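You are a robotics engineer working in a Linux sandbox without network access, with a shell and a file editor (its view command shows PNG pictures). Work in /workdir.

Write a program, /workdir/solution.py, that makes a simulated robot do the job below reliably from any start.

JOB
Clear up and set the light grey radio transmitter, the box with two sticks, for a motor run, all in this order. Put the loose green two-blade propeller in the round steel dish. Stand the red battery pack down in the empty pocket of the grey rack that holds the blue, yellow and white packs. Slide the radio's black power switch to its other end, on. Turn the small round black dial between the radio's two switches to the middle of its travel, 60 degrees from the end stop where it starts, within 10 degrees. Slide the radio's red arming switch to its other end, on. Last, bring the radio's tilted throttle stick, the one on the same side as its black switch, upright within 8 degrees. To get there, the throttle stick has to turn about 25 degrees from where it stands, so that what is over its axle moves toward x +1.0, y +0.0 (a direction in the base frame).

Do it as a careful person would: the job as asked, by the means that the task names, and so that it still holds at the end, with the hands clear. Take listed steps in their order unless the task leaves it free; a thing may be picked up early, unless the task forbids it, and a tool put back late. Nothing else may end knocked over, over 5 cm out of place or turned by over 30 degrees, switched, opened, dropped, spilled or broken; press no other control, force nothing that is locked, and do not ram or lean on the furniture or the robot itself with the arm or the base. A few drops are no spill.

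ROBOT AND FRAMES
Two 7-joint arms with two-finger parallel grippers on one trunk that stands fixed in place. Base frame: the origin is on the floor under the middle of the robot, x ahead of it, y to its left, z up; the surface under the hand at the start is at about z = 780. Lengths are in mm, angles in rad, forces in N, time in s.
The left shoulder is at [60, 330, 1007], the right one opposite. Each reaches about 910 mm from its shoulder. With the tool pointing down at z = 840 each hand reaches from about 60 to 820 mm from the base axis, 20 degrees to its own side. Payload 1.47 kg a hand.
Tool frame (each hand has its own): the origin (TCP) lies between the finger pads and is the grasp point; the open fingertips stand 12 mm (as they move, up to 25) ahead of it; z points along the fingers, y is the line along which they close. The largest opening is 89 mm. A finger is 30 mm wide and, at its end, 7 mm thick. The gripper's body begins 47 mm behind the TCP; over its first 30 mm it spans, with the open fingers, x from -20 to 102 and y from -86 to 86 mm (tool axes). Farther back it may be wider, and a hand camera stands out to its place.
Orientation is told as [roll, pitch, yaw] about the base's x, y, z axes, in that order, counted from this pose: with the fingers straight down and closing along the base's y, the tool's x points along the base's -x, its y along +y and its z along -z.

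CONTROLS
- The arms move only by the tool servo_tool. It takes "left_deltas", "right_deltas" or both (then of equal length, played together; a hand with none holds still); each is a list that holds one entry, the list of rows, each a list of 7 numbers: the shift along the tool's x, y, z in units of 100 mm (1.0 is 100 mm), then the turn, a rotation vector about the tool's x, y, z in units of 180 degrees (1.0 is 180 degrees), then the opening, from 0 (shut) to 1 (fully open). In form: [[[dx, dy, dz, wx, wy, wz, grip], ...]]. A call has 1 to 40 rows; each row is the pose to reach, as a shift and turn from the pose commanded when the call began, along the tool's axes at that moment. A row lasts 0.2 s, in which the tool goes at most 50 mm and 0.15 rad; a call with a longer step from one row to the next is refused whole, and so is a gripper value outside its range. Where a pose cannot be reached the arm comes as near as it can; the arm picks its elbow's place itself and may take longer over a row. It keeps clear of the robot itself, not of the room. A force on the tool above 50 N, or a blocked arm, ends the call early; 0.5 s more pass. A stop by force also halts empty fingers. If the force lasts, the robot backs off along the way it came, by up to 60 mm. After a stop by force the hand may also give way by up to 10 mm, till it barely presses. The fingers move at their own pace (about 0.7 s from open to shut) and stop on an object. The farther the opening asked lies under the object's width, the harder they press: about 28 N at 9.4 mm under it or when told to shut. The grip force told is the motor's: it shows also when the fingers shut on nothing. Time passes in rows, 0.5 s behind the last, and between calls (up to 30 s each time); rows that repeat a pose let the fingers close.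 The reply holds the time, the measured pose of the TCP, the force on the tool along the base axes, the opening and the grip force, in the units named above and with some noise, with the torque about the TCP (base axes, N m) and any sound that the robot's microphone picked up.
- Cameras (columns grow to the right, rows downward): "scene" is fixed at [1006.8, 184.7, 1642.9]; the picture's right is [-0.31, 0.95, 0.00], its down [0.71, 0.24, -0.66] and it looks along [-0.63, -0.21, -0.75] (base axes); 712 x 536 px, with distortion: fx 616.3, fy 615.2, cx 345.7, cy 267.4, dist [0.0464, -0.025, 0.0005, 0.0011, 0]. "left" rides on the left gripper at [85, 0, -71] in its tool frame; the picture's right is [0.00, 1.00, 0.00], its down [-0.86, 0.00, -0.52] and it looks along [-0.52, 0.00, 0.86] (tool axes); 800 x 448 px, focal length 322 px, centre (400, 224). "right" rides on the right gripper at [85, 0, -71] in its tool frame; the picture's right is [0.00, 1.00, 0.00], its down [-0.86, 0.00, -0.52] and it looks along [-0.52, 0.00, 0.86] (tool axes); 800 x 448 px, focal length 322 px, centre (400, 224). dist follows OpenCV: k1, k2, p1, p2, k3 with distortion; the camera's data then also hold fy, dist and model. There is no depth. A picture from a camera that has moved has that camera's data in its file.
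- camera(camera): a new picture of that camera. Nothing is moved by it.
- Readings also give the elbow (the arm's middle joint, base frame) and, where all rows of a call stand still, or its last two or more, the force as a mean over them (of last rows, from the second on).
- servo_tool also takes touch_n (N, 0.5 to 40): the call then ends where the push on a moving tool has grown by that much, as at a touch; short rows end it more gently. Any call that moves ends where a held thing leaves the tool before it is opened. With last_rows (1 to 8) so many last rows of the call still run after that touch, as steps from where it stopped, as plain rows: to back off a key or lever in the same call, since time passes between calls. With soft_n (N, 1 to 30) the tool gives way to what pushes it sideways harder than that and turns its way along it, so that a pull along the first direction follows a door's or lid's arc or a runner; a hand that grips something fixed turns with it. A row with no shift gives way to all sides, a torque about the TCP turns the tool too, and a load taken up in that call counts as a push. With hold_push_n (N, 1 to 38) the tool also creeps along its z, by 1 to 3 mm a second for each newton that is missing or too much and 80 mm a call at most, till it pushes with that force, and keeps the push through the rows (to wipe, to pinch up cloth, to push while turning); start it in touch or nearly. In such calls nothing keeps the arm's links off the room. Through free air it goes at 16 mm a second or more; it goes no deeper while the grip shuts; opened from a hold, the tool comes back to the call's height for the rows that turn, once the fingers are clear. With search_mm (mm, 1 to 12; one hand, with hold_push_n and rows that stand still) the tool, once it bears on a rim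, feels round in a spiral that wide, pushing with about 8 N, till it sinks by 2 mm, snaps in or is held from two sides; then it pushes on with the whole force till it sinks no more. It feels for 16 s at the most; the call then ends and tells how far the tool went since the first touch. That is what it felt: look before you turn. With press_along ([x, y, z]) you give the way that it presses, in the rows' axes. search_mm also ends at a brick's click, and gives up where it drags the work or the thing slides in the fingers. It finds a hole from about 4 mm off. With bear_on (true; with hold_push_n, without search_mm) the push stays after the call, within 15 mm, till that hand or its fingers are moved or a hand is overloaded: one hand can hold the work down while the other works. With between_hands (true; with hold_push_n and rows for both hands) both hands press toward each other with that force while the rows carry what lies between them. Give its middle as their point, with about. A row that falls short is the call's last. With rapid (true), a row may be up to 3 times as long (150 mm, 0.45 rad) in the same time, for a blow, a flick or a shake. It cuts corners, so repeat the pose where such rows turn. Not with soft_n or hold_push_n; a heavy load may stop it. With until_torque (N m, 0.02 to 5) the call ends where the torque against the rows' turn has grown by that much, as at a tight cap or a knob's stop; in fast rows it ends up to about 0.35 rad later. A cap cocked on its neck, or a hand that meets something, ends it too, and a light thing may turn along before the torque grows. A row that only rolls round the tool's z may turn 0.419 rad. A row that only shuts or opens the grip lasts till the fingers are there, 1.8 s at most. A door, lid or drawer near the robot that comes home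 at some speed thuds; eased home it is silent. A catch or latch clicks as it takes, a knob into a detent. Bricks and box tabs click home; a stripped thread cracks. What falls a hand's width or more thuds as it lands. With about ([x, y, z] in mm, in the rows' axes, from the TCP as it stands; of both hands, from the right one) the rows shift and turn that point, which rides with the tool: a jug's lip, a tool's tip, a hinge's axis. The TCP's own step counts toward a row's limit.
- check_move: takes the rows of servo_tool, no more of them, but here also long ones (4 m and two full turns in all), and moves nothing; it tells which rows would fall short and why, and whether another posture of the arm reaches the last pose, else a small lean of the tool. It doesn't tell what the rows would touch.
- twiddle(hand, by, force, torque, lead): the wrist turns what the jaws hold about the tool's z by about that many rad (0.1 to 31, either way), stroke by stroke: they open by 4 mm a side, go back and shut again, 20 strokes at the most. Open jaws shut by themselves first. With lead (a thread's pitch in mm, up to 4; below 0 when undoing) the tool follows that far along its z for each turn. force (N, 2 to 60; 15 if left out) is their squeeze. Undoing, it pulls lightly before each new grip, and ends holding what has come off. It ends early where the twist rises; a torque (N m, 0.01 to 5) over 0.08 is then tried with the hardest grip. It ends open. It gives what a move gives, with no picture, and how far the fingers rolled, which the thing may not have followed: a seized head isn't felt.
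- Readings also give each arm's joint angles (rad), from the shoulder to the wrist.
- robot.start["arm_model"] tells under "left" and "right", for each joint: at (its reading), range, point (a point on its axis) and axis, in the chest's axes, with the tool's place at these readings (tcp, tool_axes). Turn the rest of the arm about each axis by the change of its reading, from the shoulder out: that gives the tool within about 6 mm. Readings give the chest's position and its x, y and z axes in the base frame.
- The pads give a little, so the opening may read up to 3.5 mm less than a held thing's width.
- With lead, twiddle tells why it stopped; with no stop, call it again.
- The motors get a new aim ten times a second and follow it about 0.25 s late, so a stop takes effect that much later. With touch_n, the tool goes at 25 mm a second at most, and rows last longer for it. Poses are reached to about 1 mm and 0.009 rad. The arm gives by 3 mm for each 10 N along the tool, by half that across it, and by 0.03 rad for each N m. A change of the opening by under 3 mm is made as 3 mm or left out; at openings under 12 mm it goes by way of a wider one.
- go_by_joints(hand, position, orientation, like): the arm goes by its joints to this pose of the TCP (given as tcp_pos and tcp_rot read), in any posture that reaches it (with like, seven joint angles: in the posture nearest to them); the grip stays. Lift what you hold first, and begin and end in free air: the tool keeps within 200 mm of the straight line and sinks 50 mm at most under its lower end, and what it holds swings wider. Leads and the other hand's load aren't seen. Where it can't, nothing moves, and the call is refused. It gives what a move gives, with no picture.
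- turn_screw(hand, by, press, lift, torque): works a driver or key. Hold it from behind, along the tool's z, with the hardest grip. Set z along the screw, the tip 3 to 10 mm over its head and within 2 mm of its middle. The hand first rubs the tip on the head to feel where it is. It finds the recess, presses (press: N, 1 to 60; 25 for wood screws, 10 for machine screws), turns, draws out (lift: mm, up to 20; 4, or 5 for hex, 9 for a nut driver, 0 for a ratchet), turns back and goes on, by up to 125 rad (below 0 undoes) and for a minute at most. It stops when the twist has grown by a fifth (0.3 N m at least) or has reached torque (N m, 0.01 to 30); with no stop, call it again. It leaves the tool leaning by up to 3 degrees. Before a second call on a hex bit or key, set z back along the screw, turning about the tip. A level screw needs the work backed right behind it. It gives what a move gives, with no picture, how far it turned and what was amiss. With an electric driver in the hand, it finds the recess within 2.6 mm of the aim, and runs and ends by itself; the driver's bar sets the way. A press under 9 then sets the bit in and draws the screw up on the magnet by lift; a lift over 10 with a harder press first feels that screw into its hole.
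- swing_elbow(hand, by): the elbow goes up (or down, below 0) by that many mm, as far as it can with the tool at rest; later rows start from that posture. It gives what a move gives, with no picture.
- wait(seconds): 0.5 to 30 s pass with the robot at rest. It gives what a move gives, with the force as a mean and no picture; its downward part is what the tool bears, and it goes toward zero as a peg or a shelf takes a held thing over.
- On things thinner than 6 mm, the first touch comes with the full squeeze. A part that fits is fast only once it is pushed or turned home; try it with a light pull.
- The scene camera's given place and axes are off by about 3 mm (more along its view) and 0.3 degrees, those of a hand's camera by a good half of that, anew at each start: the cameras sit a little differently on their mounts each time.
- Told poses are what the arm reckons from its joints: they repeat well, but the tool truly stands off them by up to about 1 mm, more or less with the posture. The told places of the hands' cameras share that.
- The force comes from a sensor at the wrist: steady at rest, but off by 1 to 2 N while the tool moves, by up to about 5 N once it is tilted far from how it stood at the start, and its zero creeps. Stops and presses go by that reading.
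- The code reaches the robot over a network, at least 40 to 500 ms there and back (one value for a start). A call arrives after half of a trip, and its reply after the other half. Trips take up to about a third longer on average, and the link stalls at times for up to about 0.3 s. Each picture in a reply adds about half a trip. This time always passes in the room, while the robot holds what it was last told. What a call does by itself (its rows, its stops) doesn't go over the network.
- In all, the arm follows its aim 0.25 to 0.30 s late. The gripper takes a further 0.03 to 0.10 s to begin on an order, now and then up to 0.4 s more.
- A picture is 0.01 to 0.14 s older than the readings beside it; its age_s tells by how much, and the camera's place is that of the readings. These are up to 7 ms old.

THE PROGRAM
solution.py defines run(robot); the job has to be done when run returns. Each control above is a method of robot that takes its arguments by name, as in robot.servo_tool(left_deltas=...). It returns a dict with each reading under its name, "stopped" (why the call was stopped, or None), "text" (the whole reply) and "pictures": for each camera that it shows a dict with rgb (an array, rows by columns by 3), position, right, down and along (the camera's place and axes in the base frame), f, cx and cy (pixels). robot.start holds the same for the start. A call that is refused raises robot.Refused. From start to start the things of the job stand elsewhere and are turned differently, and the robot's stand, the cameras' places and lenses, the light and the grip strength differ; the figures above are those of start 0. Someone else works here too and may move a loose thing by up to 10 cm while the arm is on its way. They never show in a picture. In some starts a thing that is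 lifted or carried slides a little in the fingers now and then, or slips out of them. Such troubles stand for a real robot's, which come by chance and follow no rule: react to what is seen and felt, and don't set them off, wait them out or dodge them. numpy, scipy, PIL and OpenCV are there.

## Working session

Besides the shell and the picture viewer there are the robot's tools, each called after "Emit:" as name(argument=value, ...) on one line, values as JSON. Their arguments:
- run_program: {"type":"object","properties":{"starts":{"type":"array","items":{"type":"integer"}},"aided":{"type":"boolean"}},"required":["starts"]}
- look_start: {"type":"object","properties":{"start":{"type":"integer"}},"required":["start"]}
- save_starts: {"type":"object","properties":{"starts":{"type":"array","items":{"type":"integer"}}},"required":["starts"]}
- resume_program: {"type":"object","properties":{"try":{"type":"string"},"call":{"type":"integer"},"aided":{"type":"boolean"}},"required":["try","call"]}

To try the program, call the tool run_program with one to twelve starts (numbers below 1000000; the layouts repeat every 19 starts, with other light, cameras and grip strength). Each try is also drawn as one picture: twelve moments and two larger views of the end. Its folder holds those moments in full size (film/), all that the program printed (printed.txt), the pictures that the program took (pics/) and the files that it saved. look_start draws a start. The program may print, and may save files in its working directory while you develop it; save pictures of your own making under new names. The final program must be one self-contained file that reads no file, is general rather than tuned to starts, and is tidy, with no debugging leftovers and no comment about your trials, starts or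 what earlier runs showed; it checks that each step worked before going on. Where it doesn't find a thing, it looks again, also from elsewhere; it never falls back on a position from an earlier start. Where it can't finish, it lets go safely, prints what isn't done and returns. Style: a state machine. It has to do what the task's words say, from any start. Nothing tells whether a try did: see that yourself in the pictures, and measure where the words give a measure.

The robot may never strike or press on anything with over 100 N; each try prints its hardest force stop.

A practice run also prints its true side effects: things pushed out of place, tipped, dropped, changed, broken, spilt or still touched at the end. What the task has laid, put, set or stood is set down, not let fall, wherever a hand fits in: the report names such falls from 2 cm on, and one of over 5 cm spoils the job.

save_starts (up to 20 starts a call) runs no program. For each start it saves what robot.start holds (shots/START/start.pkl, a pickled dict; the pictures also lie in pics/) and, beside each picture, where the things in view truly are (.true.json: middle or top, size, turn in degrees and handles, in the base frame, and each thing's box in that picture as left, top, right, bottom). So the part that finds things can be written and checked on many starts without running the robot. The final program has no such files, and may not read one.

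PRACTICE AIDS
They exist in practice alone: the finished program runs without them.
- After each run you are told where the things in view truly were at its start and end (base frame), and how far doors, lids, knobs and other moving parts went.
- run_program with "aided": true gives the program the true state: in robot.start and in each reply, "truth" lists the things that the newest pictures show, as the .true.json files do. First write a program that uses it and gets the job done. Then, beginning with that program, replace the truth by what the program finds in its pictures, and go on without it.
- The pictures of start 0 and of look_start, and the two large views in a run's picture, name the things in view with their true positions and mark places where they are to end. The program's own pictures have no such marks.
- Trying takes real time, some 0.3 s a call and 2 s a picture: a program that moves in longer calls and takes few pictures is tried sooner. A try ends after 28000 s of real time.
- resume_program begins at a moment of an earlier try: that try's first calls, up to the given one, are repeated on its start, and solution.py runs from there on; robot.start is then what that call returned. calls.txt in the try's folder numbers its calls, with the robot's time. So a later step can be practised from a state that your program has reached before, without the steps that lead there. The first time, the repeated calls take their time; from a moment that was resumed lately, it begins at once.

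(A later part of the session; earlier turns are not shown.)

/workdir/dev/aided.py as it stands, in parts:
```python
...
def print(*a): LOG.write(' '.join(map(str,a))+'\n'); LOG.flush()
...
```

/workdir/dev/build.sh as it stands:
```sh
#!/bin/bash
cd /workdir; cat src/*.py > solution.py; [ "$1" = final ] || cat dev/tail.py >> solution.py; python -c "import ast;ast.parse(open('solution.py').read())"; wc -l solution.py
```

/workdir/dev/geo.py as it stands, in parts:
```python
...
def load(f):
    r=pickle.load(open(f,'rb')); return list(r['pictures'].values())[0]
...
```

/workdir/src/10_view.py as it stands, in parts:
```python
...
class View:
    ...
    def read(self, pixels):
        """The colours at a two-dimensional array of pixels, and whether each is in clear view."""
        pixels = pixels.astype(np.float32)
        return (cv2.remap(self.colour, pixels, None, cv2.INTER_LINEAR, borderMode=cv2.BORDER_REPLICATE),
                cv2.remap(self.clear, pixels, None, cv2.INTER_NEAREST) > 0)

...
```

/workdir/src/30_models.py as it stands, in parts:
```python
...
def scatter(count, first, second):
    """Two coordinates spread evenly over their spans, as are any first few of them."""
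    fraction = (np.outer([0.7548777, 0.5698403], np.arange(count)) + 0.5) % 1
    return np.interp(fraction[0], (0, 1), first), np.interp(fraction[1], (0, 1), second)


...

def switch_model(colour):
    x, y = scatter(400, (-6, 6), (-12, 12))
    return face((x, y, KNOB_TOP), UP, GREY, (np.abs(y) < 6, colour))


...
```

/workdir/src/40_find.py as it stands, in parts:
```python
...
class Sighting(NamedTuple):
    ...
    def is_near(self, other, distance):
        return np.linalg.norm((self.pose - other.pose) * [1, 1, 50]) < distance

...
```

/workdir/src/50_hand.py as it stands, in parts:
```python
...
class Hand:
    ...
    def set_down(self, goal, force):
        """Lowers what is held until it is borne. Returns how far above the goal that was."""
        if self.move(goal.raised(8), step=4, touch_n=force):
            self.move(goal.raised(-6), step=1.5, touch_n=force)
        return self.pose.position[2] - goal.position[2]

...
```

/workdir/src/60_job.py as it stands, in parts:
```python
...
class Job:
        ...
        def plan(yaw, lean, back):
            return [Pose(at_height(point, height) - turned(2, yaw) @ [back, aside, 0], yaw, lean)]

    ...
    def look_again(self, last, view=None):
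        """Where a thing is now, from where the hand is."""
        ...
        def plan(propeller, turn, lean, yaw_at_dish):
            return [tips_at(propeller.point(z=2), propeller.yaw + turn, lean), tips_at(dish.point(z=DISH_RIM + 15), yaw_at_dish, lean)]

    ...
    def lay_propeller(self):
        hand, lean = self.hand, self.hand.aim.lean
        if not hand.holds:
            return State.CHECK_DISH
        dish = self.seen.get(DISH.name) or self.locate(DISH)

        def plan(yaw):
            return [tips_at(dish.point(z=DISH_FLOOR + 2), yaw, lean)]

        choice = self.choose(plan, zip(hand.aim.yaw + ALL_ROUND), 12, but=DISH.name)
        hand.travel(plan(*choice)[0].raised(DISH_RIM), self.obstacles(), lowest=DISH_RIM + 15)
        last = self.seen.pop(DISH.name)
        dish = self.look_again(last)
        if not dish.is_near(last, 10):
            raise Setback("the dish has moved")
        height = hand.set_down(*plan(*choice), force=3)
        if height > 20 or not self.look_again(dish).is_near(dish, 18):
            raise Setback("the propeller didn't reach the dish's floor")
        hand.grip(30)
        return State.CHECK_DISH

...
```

Emit:
run_program(starts=[0,5])

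```text
start 0: the program ran to its end; ended at 191 s after 112 calls; force stops 0; side effects: none; picture: runs/006_start0/film.png
truly, at the start (base frame, mm): two-blade test propeller middle [280.0, -336.0, 786.0], turned -67.0 degrees; dish top [535.0, -450.0, 794.0], turned -90.0 degrees; flight pack middle [445.0, 331.0, 816.0], turned 179.0 degrees; first rack pocket top [522.0, 340.0, 786.0], turned 29.0 degrees; radio power switch middle [590.0, 70.0, 828.0], slid to 0.0 (shut 0.0, open 12.0); model dial middle [580.0, 10.0, 830.0], turned to -60.0 degrees (shut -60.0, open 60.0); arming switch middle [590.0, -38.0, 828.0], slid to 0.0 (shut 0.0, open 12.0); throttle stick middle [521.0, 62.0, 846.0], turned to -25.0 degrees (shut -25.0, open 25.0); yaw gimbal middle [534.0, 62.0, 818.0], turned to 0.0 degrees (shut -25.0, open 25.0); roll stick middle [534.0, -42.0, 849.0], turned to 0.0 degrees (shut -25.0, open 25.0); pitch gimbal middle [534.0, -42.0, 818.0], turned to -0.0 degrees (shut -25.0, open 25.0); flight pack middle [575.0, 369.0, 822.0], turned 29.0 degrees; radio transmitter middle [583.0, 10.0, 804.0], turned -90.0 degrees; alcohol spray bottle trigger middle [260.0, -469.0, 960.0], turned to -0.0 degrees (shut 0.0, open 20.0); cell checker middle [550.0, -250.0, 794.0], turned -90.0 degrees
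truly, at the end (base frame, mm): two-blade test propeller middle [536.0, -452.0, 800.0], turned -68.0 degrees; dish top [535.0, -450.0, 794.0], turned -90.0 degrees; flight pack middle [523.0, 340.0, 822.0], turned -151.0 degrees; first rack pocket top [522.0, 340.0, 786.0], turned 29.0 degrees; radio power switch middle [590.0, 58.0, 828.0], slid to 12.0 (shut 0.0, open 12.0); model dial middle [580.0, 10.0, 830.0], turned to 0.1 degrees (shut -60.0, open 60.0); arming switch middle [590.0, -50.0, 828.0], slid to 12.0 (shut 0.0, open 12.0); throttle stick middle [534.0, 62.0, 849.0], turned to 0.9 degrees (shut -25.0, open 25.0); alcohol spray bottle trigger middle [260.0, -469.0, 960.0], turned to -0.0 degrees (shut 0.0, open 20.0); alcohol spray bottle middle [260.0, -500.0, 892.0], turned -90.0 degrees; sponge middle [385.0, -490.0, 796.0]; flight pack middle [575.0, 369.0, 822.0], turned 29.0 degrees; cell checker middle [550.0, -250.0, 794.0], turned -90.0 degrees; steel parts dish middle [535.0, -450.0, 801.0], turned -90.0 degrees; flight pack middle [627.0, 399.0, 822.0], turned 29.0 degrees; battery rack middle [601.0, 384.0, 794.0], turned 29.0 degrees
truly, parts that move: radio power switch slides from 0 (shut) to 12 (open) mm: 0 at the start, 0 to 12 on the way, 12 at the end; model dial turns from -60 (shut) to 60 (open) degrees: -60 at the start, -60 to 0.2 on the way, 0.1 at the end; arming switch slides from 0 (shut) to 12 (open) mm: 0 at the start, 0 to 12 on the way, 12 at the end; throttle stick turns from -25 (shut) to 25 (open) degrees: -25 at the start, -25 to 0.9 on the way, 0.9 at the end; yaw gimbal turns from -25 (shut) to 25 (open) degrees: 0 at the start, 0 to 0.5 on the way, 0.5 at the end; roll stick turns from -25 (shut) to 25 (open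) degrees: 0 at the start, 0 to 0 on the way, 0 at the end; pitch gimbal turns from -25 (shut) to 25 (open) degrees: -0 at the start, -0 to -0 on the way, 0 at the end; alcohol spray bottle trigger turns from 0 (shut) to 20 (open) degrees: -0 at the start, -0 to -0 on the way, -0 at the end
All steps are done.

start 5: the program ran to its end; ended at 201 s after 120 calls; force stops 0; side effects: none; picture: runs/006_start5/film.png
truly, at the start (base frame, mm): two-blade test propeller middle [235.0, -286.0, 786.0], turned 116.0 degrees; dish top [526.0, -530.0, 794.0], turned 89.0 degrees; flight pack middle [399.0, 74.0, 816.0], turned 171.0 degrees; first rack pocket top [448.0, 249.0, 786.0], turned 66.0 degrees; radio power switch middle [590.0, 20.0, 828.0], slid to 0.0 (shut 0.0, open 12.0); model dial middle [580.0, -40.0, 830.0], turned to -60.0 degrees (shut -60.0, open 60.0); arming switch middle [590.0, -88.0, 828.0], slid to 0.0 (shut 0.0, open 12.0); throttle stick middle [521.0, 12.0, 846.0], turned to -25.0 degrees (shut -25.0, open 25.0); yaw gimbal middle [534.0, 12.0, 818.0], turned to 0.0 degrees (shut -25.0, open 25.0); flight pack middle [472.0, 304.0, 822.0], turned 66.0 degrees; roll stick middle [534.0, -92.0, 849.0], turned to 0.0 degrees (shut -25.0, open 25.0); radio transmitter middle [583.0, -40.0, 804.0], turned -90.0 degrees; pitch gimbal middle [534.0, -92.0, 818.0], turned to -0.0 degrees (shut -25.0, open 25.0); flight pack middle [496.0, 358.0, 822.0], turned 66.0 degrees; battery rack middle [484.0, 331.0, 794.0], turned 66.0 degrees; alcohol spray bottle trigger middle [260.0, -519.0, 960.0], turned to -0.0 degrees (shut 0.0, open 20.0)
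truly, at the end (base frame, mm): two-blade test propeller middle [525.0, -531.0, 800.0], turned 84.0 degrees; dish top [526.0, -530.0, 794.0], turned 89.0 degrees; flight pack middle [448.0, 250.0, 822.0], turned -114.0 degrees; first rack pocket top [448.0, 249.0, 786.0], turned 66.0 degrees; radio power switch middle [591.0, 7.0, 828.0], slid to 12.0 (shut 0.0, open 12.0); model dial middle [580.0, -40.0, 830.0], turned to -0.4 degrees (shut -60.0, open 60.0); arming switch middle [590.0, -100.0, 828.0], slid to 12.0 (shut 0.0, open 12.0); throttle stick middle [535.0, 12.0, 849.0], turned to 0.7 degrees (shut -25.0, open 25.0); alcohol spray bottle trigger middle [260.0, -519.0, 960.0], turned to -0.0 degrees (shut 0.0, open 20.0); flight pack middle [472.0, 304.0, 822.0], turned 66.0 degrees; flight pack middle [496.0, 358.0, 822.0], turned 66.0 degrees; alcohol spray bottle middle [260.0, -550.0, 892.0], turned -90.0 degrees; battery rack middle [484.0, 331.0, 794.0], turned 66.0 degrees; flight pack middle [520.0, 413.0, 822.0], turned 66.0 degrees; sponge middle [385.0, -540.0, 796.0]; cell checker middle [550.0, -300.0, 794.0], turned -90.0 degrees
truly, parts that move: radio power switch slides from 0 (shut) to 12 (open) mm: 0 at the start, 0 to 12 on the way, 12 at the end; model dial turns from -60 (shut) to 60 (open) degrees: -60 at the start, -60 to -0.4 on the way, -0.4 at the end; arming switch slides from 0 (shut) to 12 (open) mm: 0 at the start, 0 to 12 on the way, 12 at the end; throttle stick turns from -25 (shut) to 25 (open) degrees: -25 at the start, -25 to 0.7 on the way, 0.7 at the end; yaw gimbal turns from -25 (shut) to 25 (open) degrees: 0 at the start, -0.1 to 0.1 on the way, -0.1 at the end; roll stick turns from -25 (shut) to 25 (open)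 degrees: 0 at the start, 0 to 0.1 on the way, 0 at the end; pitch gimbal turns from -25 (shut) to 25 (open) degrees: -0 at the start, -0 to 0.1 on the way, 0.1 at the end; alcohol spray bottle trigger turns from 0 (shut) to 20 (open) degrees: -0 at the start, -0 to -0 on the way, -0 at the end
TAKE_PROPELLER: the green propeller has moved
All steps are done.
```

```bash
cd /workdir; wc -l src/*; ls runs | tail -3
```

```text
   40 src/00_head.py
   91 src/10_view.py
   32 src/20_mount.py
  161 src/30_models.py
  202 src/40_find.py
  200 src/50_hand.py
  424 src/60_job.py
 1150 total
005_start9
006_start0
006_start5
```

```bash
cd /workdir
cp -r src src_v1; cut -c1-190 runs/006_start5/log.txt
```

```text
== SURVEY t 0.0
   l 1 [ 376.9  107.3 1100. ] y0 l0 top 1100 err [-0.2  0.3 -0.1] F [ 0.   0.  -0.2] w 88.8 c 1 
   l 8 [ 329.9  330.  1100. ] y34 l0 top 1100 err [-0.2  0.3 -0.4] F [ 0.  -0.1 -0.1] w 88.8 c 2 
    pic 1 left
      mount_error ([ 0.53 -0.78  0.98], 0.92)
   r 1 [ 347.9 -179.8 1131.7] y0 l0 top 1132 err [0.  0.1 0. ] F [ 0.  -0.2  0. ] w 88.8 c 4 
   r 7 [ 329.9 -330.  1100. ] y-34 l0 top 1132 err [ 0.1 -0.1 -0.4] F [-0.2  0.1  0.1] w 88.8 c 5 
    pic 2 right
      mount_error ([1.03 0.86 0.21], 0.98)
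      search spray bottle (255.1,-559.8,107.7) m0.69
      search spray bottle (434.7,448.7,336.2) m0.45
      search spray bottle (353.3,-709.8,314.1) m0.57
      search radio (579.5,-48.8,0.0) m0.76
      search radio (581.4,-37.2,1.5) m0.72
      search radio (580.4,-41.6,-0.4) m0.78
      search rack (689.6,81.0,0.2) m0.48
      search rack (447.2,249.2,65.9) m0.78
      search rack (378.5,-629.0,178.3) m0.49
      search red pack (400.5,63.5,350.7) m0.64
      search red pack (399.6,74.6,351.5) m0.81
      search red pack (374.4,-471.6,288.1) m0.55
    pic 3 scene
      search steel dish (522.5,-535.0,0.0) m1.05
      search steel dish (515.0,582.5,0.0) m0.37
      search steel dish (522.5,-530.0,0.0) m0.82
   r 9 [ 510.  -508.3 1010. ] y-60 l0 top 1100 err [-0.1 -0.3  0.6] F [0.  0.2 0. ] w 88.8 c 9 
    pic 4 right
      search steel dish (525.0,-530.0,0.0) m0.94
== TAKE_PROPELLER t 20.0
    pic 5 scene
      search green propeller (235.9,-291.8,115.2) m0.60
      search green propeller (410.1,22.7,256.3) m0.43
      search green propeller (236.0,-287.5,113.9) m0.70
   r 12 [ 214.3 -275.  1010. ] y-30 l0 top 1010 err [-0.5 -0.5 -0.5] F [ 0.2 -0.1 -0.1] w 88.8 c 13 
    pic 6 right
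      search green propeller (234.5,-286.9,114.8) m0.73
   r 7 [ 234.5 -286.9  887. ] y-65 l0 top 1010 err [-0.1  0.4  0.6] F [0.  0.1 0. ] w 39.6 c 16 
    pic 7 right
      follow green propeller (234.5,-286.5,114.9) m0.72
      search green propeller (234.5,-286.4,114.9) m0.72
   r 1 [ 234.5 -286.5  887. ] y-65 l0 top 887 err [-0.1 -0.   0.6] F [-0.1  0.1 -0.3] w 39.6 c 18 
   r 21 [ 234.5 -286.5  807. ] y-65 l0 top 883 err [ 0.4  1.  -0.3] F [ 0.  -0.1  0. ] w 39.6 c 19 
    pic 8 right
      follow green propeller (223.5,-275.5,121.3) m0.03
      search green propeller (278.2,-325.2,114.2) m0.70
!!  Setback the green propeller has moved
   r 7 [ 234.5 -286.5  897. ] y-65 l0 top 897 err [-0.   0.1  0.2] F [-0.2  0.1 -0.2] w 39.6 c 21 
== TAKE_PROPELLER t 37.7
   r 5 [ 265.8 -303.6 1010. ] y-60 l0 top 1010 err [ 0.4 -0.6 -0.2] F [-0.2  0.1 -0.2] w 39.6 c 23 
    pic 9 right
      search green propeller (280.7,-327.8,113.5) m0.75
   r 5 [ 280.7 -327.8  887. ] y-66 l0 top 1010 err [ 0.1  0.4 -0.7] F [0. 0. 0.] w 39.6 c 26 
    pic 10 right
      follow green propeller (280.5,-327.1,113.9) m0.72
      search green propeller (280.6,-327.3,113.9) m0.72
   r 1 [ 280.5 -327.1  887. ] y-66 l0 top 887 err [ 0.2 -0.1 -0.6] F [-0.3  0.   0. ] w 39.6 c 28 
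   r 21 [ 280.5 -327.1  807. ] y-66 l0 top 883 err [-0.2  0.1  0.4] F [-0.1  0.1  0. ] w 39.6 c 29 
    pic 11 right
      follow green propeller (279.7,-325.6,113.7) m0.69
      search green propeller (279.8,-325.6,113.7) m0.69
   r 3 [ 280.5 -327.1  807. ] y-66 l0 top 807 err [-0.1  0.1  0.5] F [0.  0.  0.2] w 11.3 c 31 
== LAY_PROPELLER t 51.2
   r 19 [ 525. -530.  864.] y-96 l0 top 864 err [0.  0.3 0.2] F [0.  0.  0.1] w 11.3 c 33 
    pic 12 right
      follow steel dish (525.0,-530.0,0.0) m0.62
      search steel dish (525.0,-530.0,0.0) m0.62
   r 9 [ 525. -530.  829.] y-96 l0 top 860 err [-0.3  0.2  0. ] F [0.1 0.  0.1] w 11.3 c 35 
   r 10 [ 525. -530.  815.] y-96 l0 top 828 err [0.1 0.1 5.7] F [ 0.1 -0.1  0.4] w 11.3 c 36 ['stopped in row 8 (right hand): the force on the tool changed by as much as was asked; the comma
    pic 13 right
      follow steel dish (525.0,-530.0,0.0) m0.50
      search steel dish (525.0,-530.0,0.0) m0.50
   r 3 [ 525.  -530.   820.7] y-96 l0 top 821 err [0.1 0.2 0. ] F [0.1 0.1 0.3] w 29.5 c 38 
== CHECK_DISH t 63.1
   r 6 [ 525. -530.  910.] y-96 l0 top 910 err [ 0.1 -0.6  0.4] F [ 0.3  0.  -0.3] w 29.5 c 39 
   r 3 [ 525. -530.  910.] y-96 l0 top 910 err [ 0.1 -0.6  0.3] F [ 0.3  0.  -0.2] w 88.3 c 40 
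   r 5 [ 525. -505. 1010.] y-90 l0 top 1010 err [-0.4  0.2 -0.4] F [-0.1  0.3  0.1] w 88.3 c 42 
    pic 14 right
      search steel dish (525.0,-530.0,0.0) m0.92
    pic 15 right
      green_in_dish 581.25
   r 10 [ 329.9 -330.  1100. ] y-34 l0 top 1100 err [ 0.1  0.  -0.7] F [ 0.3 -0.1  0. ] w 88.3 c 45 
   l 7 [ 462.4  318.8 1010. ] y30 l0 top 1100 err [ 0.1 -0.9  0. ] F [ 0.   0.  -0.1] w 88.8 c 47 
    pic 16 left
      search rack (447.8,248.9,65.9) m0.79
== TAKE_PACK t 74.1
   l 9 [ 374.6   74.6 1010. ] y0 l0 top 1010 err [-0.7 -0.4  0.2] F [ 0.   0.1 -0.2] w 88.8 c 50 
    pic 17 left
      search red pack (399.6,74.0,351.8) m0.86
      search red pack(side) (394.2,79.0,-8.1) m0.55
      search red pack(label) (469.6,-152.4,309.0) m0.60
   l 5 [399.6  74.  918. ] y-8 l0 top 1010 err [-0.4 -0.2 -0.3] F [ 0.  -0.1  0. ] w 70.1 c 53 
    pic 18 left
      follow red pack (399.6,73.8,351.6) m0.88
      search red pack (399.6,73.8,351.8) m0.88
   l 1 [399.6  73.8 918. ] y-8 l0 top 918 err [-0.4 -0.  -0.2] F [0.1 0.  0. ] w 70.1 c 55 
   l 21 [399.6  73.8 838. ] y-8 l0 top 914 err [ 0.2 -0.5  0. ] F [0. 0. 0.] w 70.1 c 56 
    pic 19 left
      follow red pack (399.0,73.6,351.6) m0.78
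      search red pack (399.0,73.6,-8.1) m0.78
   l 3 [399.6  73.8 838. ] y-8 l0 top 838 err [ 0.3 -0.3  0.1] F [ 0.1 -0.1  0.1] w 37.9 c 58 
== SEAT_PACK t 90.7
   l 14 [447.8 248.9 888. ] y66 l0 top 888 err [ 0.1  0.9 -0.1] F [-0.1  0.1 -1.5] w 37.9 c 60 
    pic 20 left
      read_hold [1.030e+00 2.284e+01 2.000e-02]
      follow rack (448.7,250.4,64.6) m0.59
   l 1 [448.  249.5 888. ] y66 l1 top 888 err [-0.  -0.1 -0.2] F [ 0.  -0.1 -1.5] w 37.9 c 62 
   l 9 [448.  249.5 852.9] y66 l1 top 884 err [-0.  -0.1 -0.4] F [ 0.   0.1 -1.4] w 37.9 c 63 
   l 10 [448.  249.5 838.9] y66 l1 top 851 err [-0.1  0.4  5.6] F [ 0.   0.  -0.2] w 37.9 c 64 ['stopped in row 10 (left hand): the force on the tool changed by as much as was asked; the com
   l 3 [448.  249.5 844.5] y66 l1 top 844 err [-0.2  0.4  0. ] F [ 0.   0.  -0.2] w 60.5 c 65 
== CHECK_RACK t 103.8
   l 5 [448.  249.5 910. ] y66 l1 top 910 err [0.4 0.2 0.1] F [ 0.  -0.1 -0.1] w 60.5 c 66 
   l 3 [448.  249.5 910. ] y66 l1 top 910 err [-0.5 -0.6  0.3] F [ 0.   0.1 -0.1] w 88.8 c 67 
   l 4 [447.5 254.7 970. ] y60 l0 top 970 err [-0.1  0.2 -0.5] F [ 0.1  0.2 -0.1] w 88.8 c 69 
    pic 21 left
      follow rack (447.8,248.5,66.2) m0.66
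      search rack (448.0,248.4,66.2) m0.66
      follow red pack (447.9,250.1,66.2) m0.82
== CHECK_RADIO t 108.9
   l 11 [575.4 -31.6 970. ] y-0 l0 top 970 err [-0.3  0.3 -0.7] F [ 0.  -0.1  0.1] w 88.8 c 72 
    pic 22 left
      follow radio (580.7,-39.9,0.2) m0.81
      search radio (580.8,-39.9,0.2) m0.80
      read_switch (58.0, 0.53)
      read_dial (1.0, 0.84)
      read_switch (-47.5, 0.85)
      read_stick (-0.41, 0.84)
== SWITCH_POWER t 113.0
   l 7 [590.5  37.1 905. ] y0 l0 top 970 err [-0.1 -0.1 -1. ] F [-0.1 -0.1  0.1] w 0.0 c 75 
    pic 23 left
      follow radio (580.7,-39.6,0.3) m0.77
      search radio (580.8,-39.5,0.3) m0.75
   l 1 [590.3  37.5 905. ] y0 l0 top 905 err [1.1 0.  0.6] F [-0.1  0.   0. ] w 0.0 c 77 
   l 14 [590.3  37.5 852. ] y0 l0 top 901 err [-0.2 -0.6  0.3] F [0.  0.2 0.1] w 0.0 c 78 
    pic 24 left
      follow radio (580.4,-39.8,0.2) m0.68
      search radio (580.4,-39.8,0.2) m0.62
   l 11 [590.4  27.5 852. ] y0 l0 top 852 err [-0.1  0.2 -0.1] F [-0.1  0.   0. ] w 0.0 c 80 ['heard: click']
== CHECK_RADIO t 128.2
   l 4 [590.4  27.5 910. ] y0 l0 top 910 err [-0.2  0.2  0. ] F [ 0.   0.1 -0.2] w 0.0 c 82 
   l 5 [575.4 -29.8 970. ] y0 l0 top 970 err [ 0.1 -0.1 -0.4] F [ 0.   0.1 -0.1] w 88.8 c 83 
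    pic 25 left
      follow radio (580.3,-39.8,0.1) m0.81
      search radio (580.4,-39.9,0.2) m0.80
      read_switch (46.0, 0.62)
      read_dial (0.99, 0.84)
      read_switch (-47.5, 0.86)
      read_stick (-0.41, 0.83)
== TURN_DIAL t 131.8
   l 11 [580.3 -39.8 905. ] y60 l0 top 970 err [0.2 0.1 0.1] F [-0.1  0.1  0.1] w 33.6 c 86 
    pic 26 left
      follow radio (580.8,-40.1,-0.1) m0.74
      search radio (580.9,-40.4,-0.3) m0.73
   l 1 [580.8 -40.1 905. ] y60 l0 top 905 err [ 0.6 -0.1 -0.1] F [-0.2  0.2 -0.1] w 33.6 c 88 
   l 14 [580.8 -40.1 852. ] y60 l0 top 901 err [-0.3 -0.1 -0.1] F [-0.1  0.   0.1] w 33.6 c 89 
    pic 27 left
      follow radio (581.1,-40.9,-0.6) m0.66
      search radio (580.8,-40.3,359.9) m0.64
   l 3 [580.8 -40.1 852. ] y60 l0 top 852 err [-0.7  0.5 -0.3] F [-2.6  2.3  0.7] w 18.0 c 91 
   l 9 [580.8 -40.1 852. ] y-0 l0 top 852 err [ 0.2 -0.5 -0.5] F [ 0.5 -0.4 -0.5] w 18.0 c 92 ['heard: click']
   l 3 [580.8 -40.1 852. ] y-0 l0 top 852 err [ 0.3 -0.3  0. ] F [-0.1 -0.1  0. ] w 33.6 c 93 
== CHECK_RADIO t 153.3
   l 4 [580.8 -40.1 910. ] y-0 l0 top 910 err [-0.3  0.   0.9] F [0. 0. 0.] w 33.6 c 95 
   l 4 [576.2 -30.8 970. ] y-1 l0 top 970 err [0.3 0.2 0.2] F [-0.1  0.  -0.2] w 88.3 c 96 
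    pic 28 left
      follow radio (581.1,-40.4,-0.1) m0.81
      search radio (581.1,-40.4,-0.1) m0.80
      read_switch (46.0, 0.62)
      read_dial (-0.0, 0.86)
      read_switch (-47.5, 0.85)
      read_stick (-0.41, 0.82)
== SWITCH_ARMING t 156.7
   l 6 [591.1 -71.4 905. ] y-0 l0 top 970 err [-0.1 -0.4  0. ] F [-0.1  0.   0. ] w 0.0 c 99 
    pic 29 left
      follow radio (581.2,-40.8,-0.1) m0.76
      search radio (581.2,-40.8,-0.2) m0.74
   l 1 [591.1 -71.8 905. ] y-0 l0 top 905 err [0.2 0.  0.5] F [-0.1  0.1  0.1] w 0.0 c 101 
   l 14 [591.1 -71.8 852. ] y-0 l0 top 901 err [-0.2  0.1 -0.4] F [-0.2  0.1  0.1] w 0.0 c 102 
    pic 30 left
      follow radio (581.0,-41.0,-0.3) m0.73
      search radio (581.0,-41.0,-0.3) m0.69
   l 11 [591.1 -81.8 852. ] y-0 l0 top 852 err [0.4 0.  0. ] F [ 0.  -0.1  0. ] w 0.0 c 104 ['heard: click']
== CHECK_RADIO t 171.7
   l 4 [591.1 -81.8 910. ] y-0 l0 top 910 err [-0.5  0.1  0.7] F [-0.2  0.1 -0.1] w 0.0 c 106 
   l 5 [576.  -30.9 970. ] y-0 l0 top 970 err [ 0.4 -0.1 -0.3] F [ 0.  -0.1 -0.1] w 88.8 c 107 
    pic 31 left
      follow radio (580.8,-40.6,-0.1) m0.80
      search radio (580.8,-40.6,-0.1) m0.79
      read_switch (46.0, 0.63)
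      read_dial (-0.02, 0.86)
      read_switch (-59.0, 0.86)
      read_stick (-0.41, 0.83)
== RAISE_THROTTLE t 175.3
   l 8 [486.8  11.5 908. ] y-0 l0 top 970 err [-0.2 -0.2 -0.4] F [-0.1  0.   0.2] w 0.0 c 110 
    pic 32 left
      follow radio (580.7,-40.4,-0.4) m0.75
      search radio (580.8,-39.8,0.0) m0.74
   l 1 [487.   12.3 908. ] y-0 l0 top 908 err [ 0.3 -0.5 -0.4] F [-0.2  0.   0.1] w 0.0 c 112 
   l 9 [487.   12.3 873. ] y-0 l0 top 904 err [-0.2  0.3 -0.5] F [-0.2  0.   0.1] w 0.0 c 113 
    pic 33 left
      follow radio (581.3,-41.8,-1.0) m0.78
      search radio (581.2,-41.1,-0.7) m0.74
   l 19 [505.8  12.2 873. ] y-0 l0 top 873 err [-0.4  0.3  0.4] F [-0.1 -0.1  0. ] w 0.0 c 115 
== CHECK_RADIO t 191.5
   l 3 [505.8  12.2 910. ] y-0 l0 top 910 err [-0.4 -0.1  0.4] F [-0.1 -0.1 -0.1] w 0.0 c 117 
   l 5 [576.5 -31.7 970. ] y-1 l0 top 970 err [ 0.3 -0.1 -0.3] F [-0.1  0.   0. ] w 88.8 c 118 
    pic 34 left
      follow radio (581.0,-40.7,-0.2) m0.81
      search radio (581.0,-40.8,-0.3) m0.80
      read_switch (46.0, 0.63)
      read_dial (-0.01, 0.86)
      read_switch (-58.5, 0.86)
      read_stick (-0.01, 0.8)
   l 14 [ 329.9  330.  1100. ] y34 l0 top 1100 err [-0.5 -0.4  0.5] F [-0.1  0.   0. ] w 88.8 c 120 
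```

View /workdir/runs/006_start5/film.png

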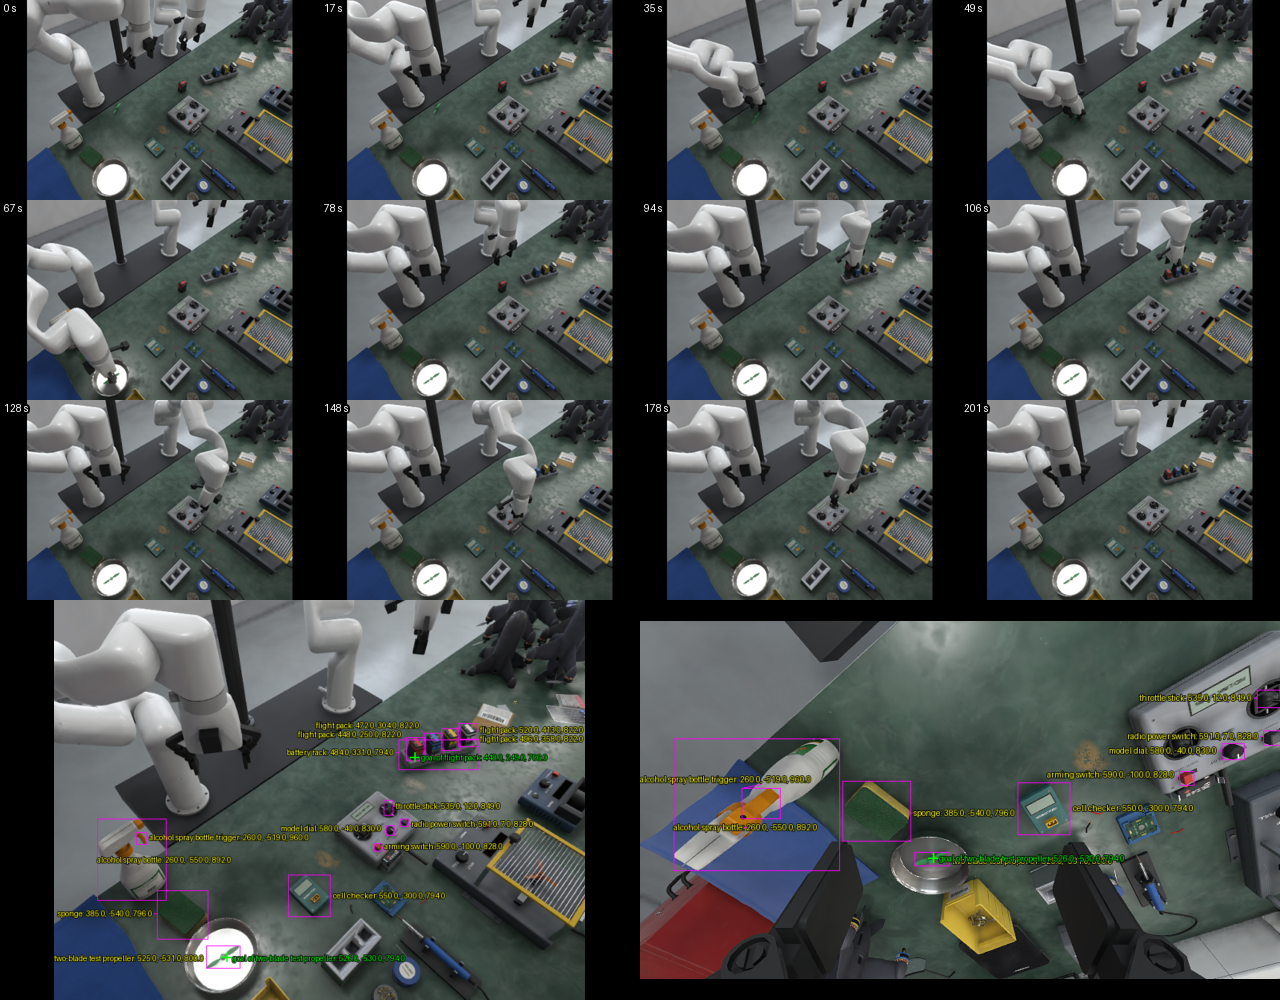

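```bash
cd /workdir/dev; python - <<'E'
import pickle,cv2,numpy as np
ims=[]
for f in ('006_start5/22_check_radio','006_start5/34_check_radio'):
    im=list(pickle.load(open(f'../runs/{f}.pkl','rb'))['pictures'].values())[0]['rgb'][0:280,230:550,::-1]
    ims.append(cv2.resize(im,None,fx=2.5,fy=2.5,interpolation=cv2.INTER_CUBIC))
cv2.imwrite('a.jpg',np.hstack(ims))
E
```

```text
(no output)
```

View /workdir/dev/a.jpg

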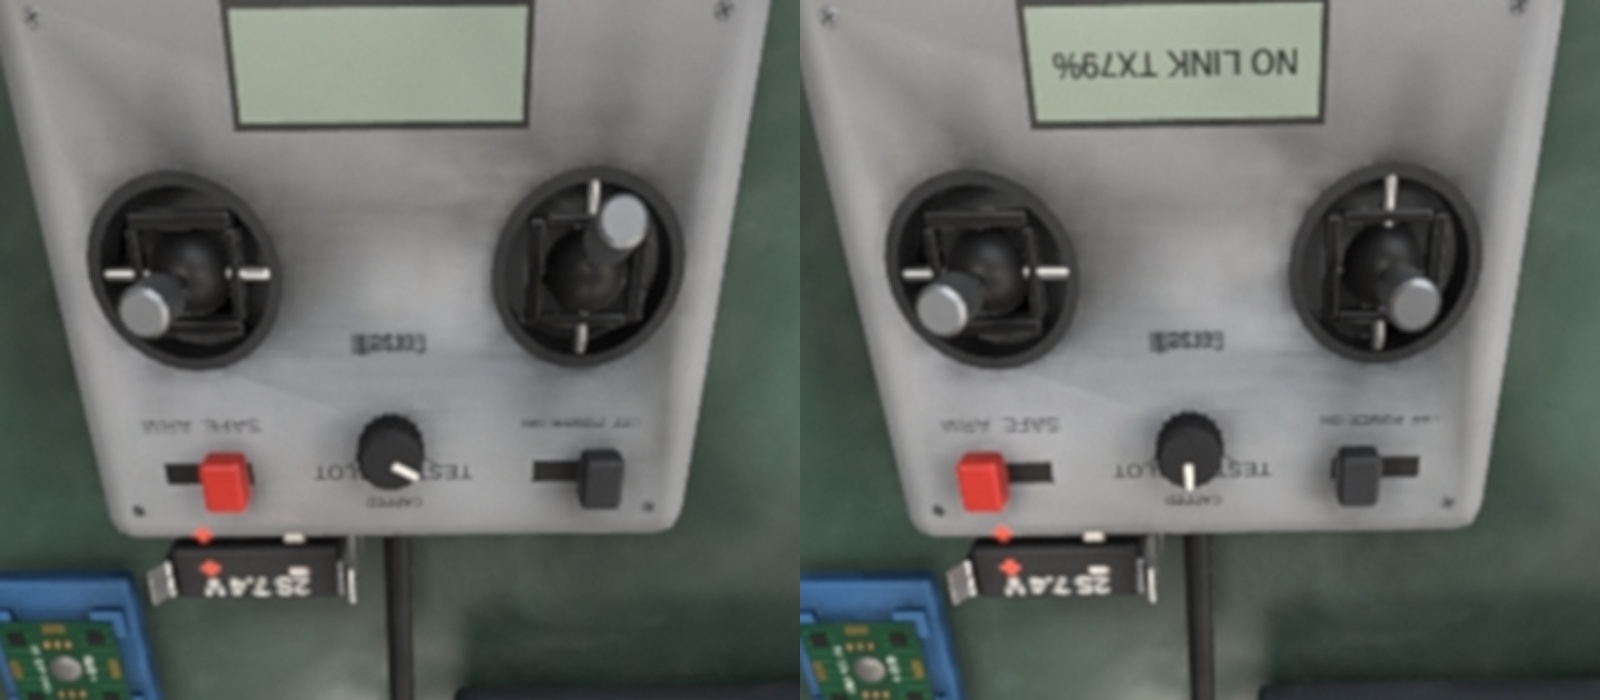

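```bash
cd /workdir; python - <<'E'
s=open('src/30_models.py').read()
s=s.replace('''def switch_model(colour):
    x, y = scatter(400, (-6, 6), (-12, 12))''','''def switch_model(colour):
    """The half of a switch's knob that is seen against the panel and not against its slot."""
    x, y = scatter(400, (0.5, 6), (-12, 12))''')
open('src/30_models.py','w').write(s)
s=open('src/60_job.py').read()
s=s.replace('''        height = hand.set_down(*plan(*choice), force=3)
        if height > 20 or not self.look_again(dish).is_near(dish, 18):
''','''        if not -4 < hand.set_down(*plan(*choice), force=3) < 20:
''')
open('src/60_job.py','w').write(s)
E
dev/build.sh
cat > dev/stat.py <<'E'
import sys,glob,re,collections,numpy as np
S=collections.defaultdict(list)
for pat in sys.argv[1:]:
  for run in sorted(glob.glob(f'/workdir/runs/{pat}')):
    st='';k=0;ev=[]
    for l in open(run+'/log.txt'):
        if l.startswith('=='): st=l.split()[1]
        if l.startswith('!!') or 'check [' in l or 'left the tool' in l: ev.append(st+': '+l.strip()[:150])
        m=re.match(r'\s+follow (.*) \(.*m(-?[\d.]+)',l)
        if m: S['follow '+m[1]+' '+st].append(float(m[2]))
        m=re.match(r'\s+(read_switch|read_dial|read_stick) \(.*, ([\d.]+)\)',l)
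        if m: S[m[1]].append(float(m[2]))
        m=re.match(r'\s+green_in_dish ([\d.]+)',l)
        if m: S['green'].append(float(m[1]))
        m=re.match(r'\s+mount_error .*, ([\d.]+)\)',l)
        if m: S['mount'].append(float(m[1]))
    if ev: print(run.split('/')[-1],*ev[:8],sep='\n    ')
for k,v in sorted(S.items()): print(k,len(v),np.sort(v)[:5],np.median(v))
E
```

```text
1201 solution.py
```

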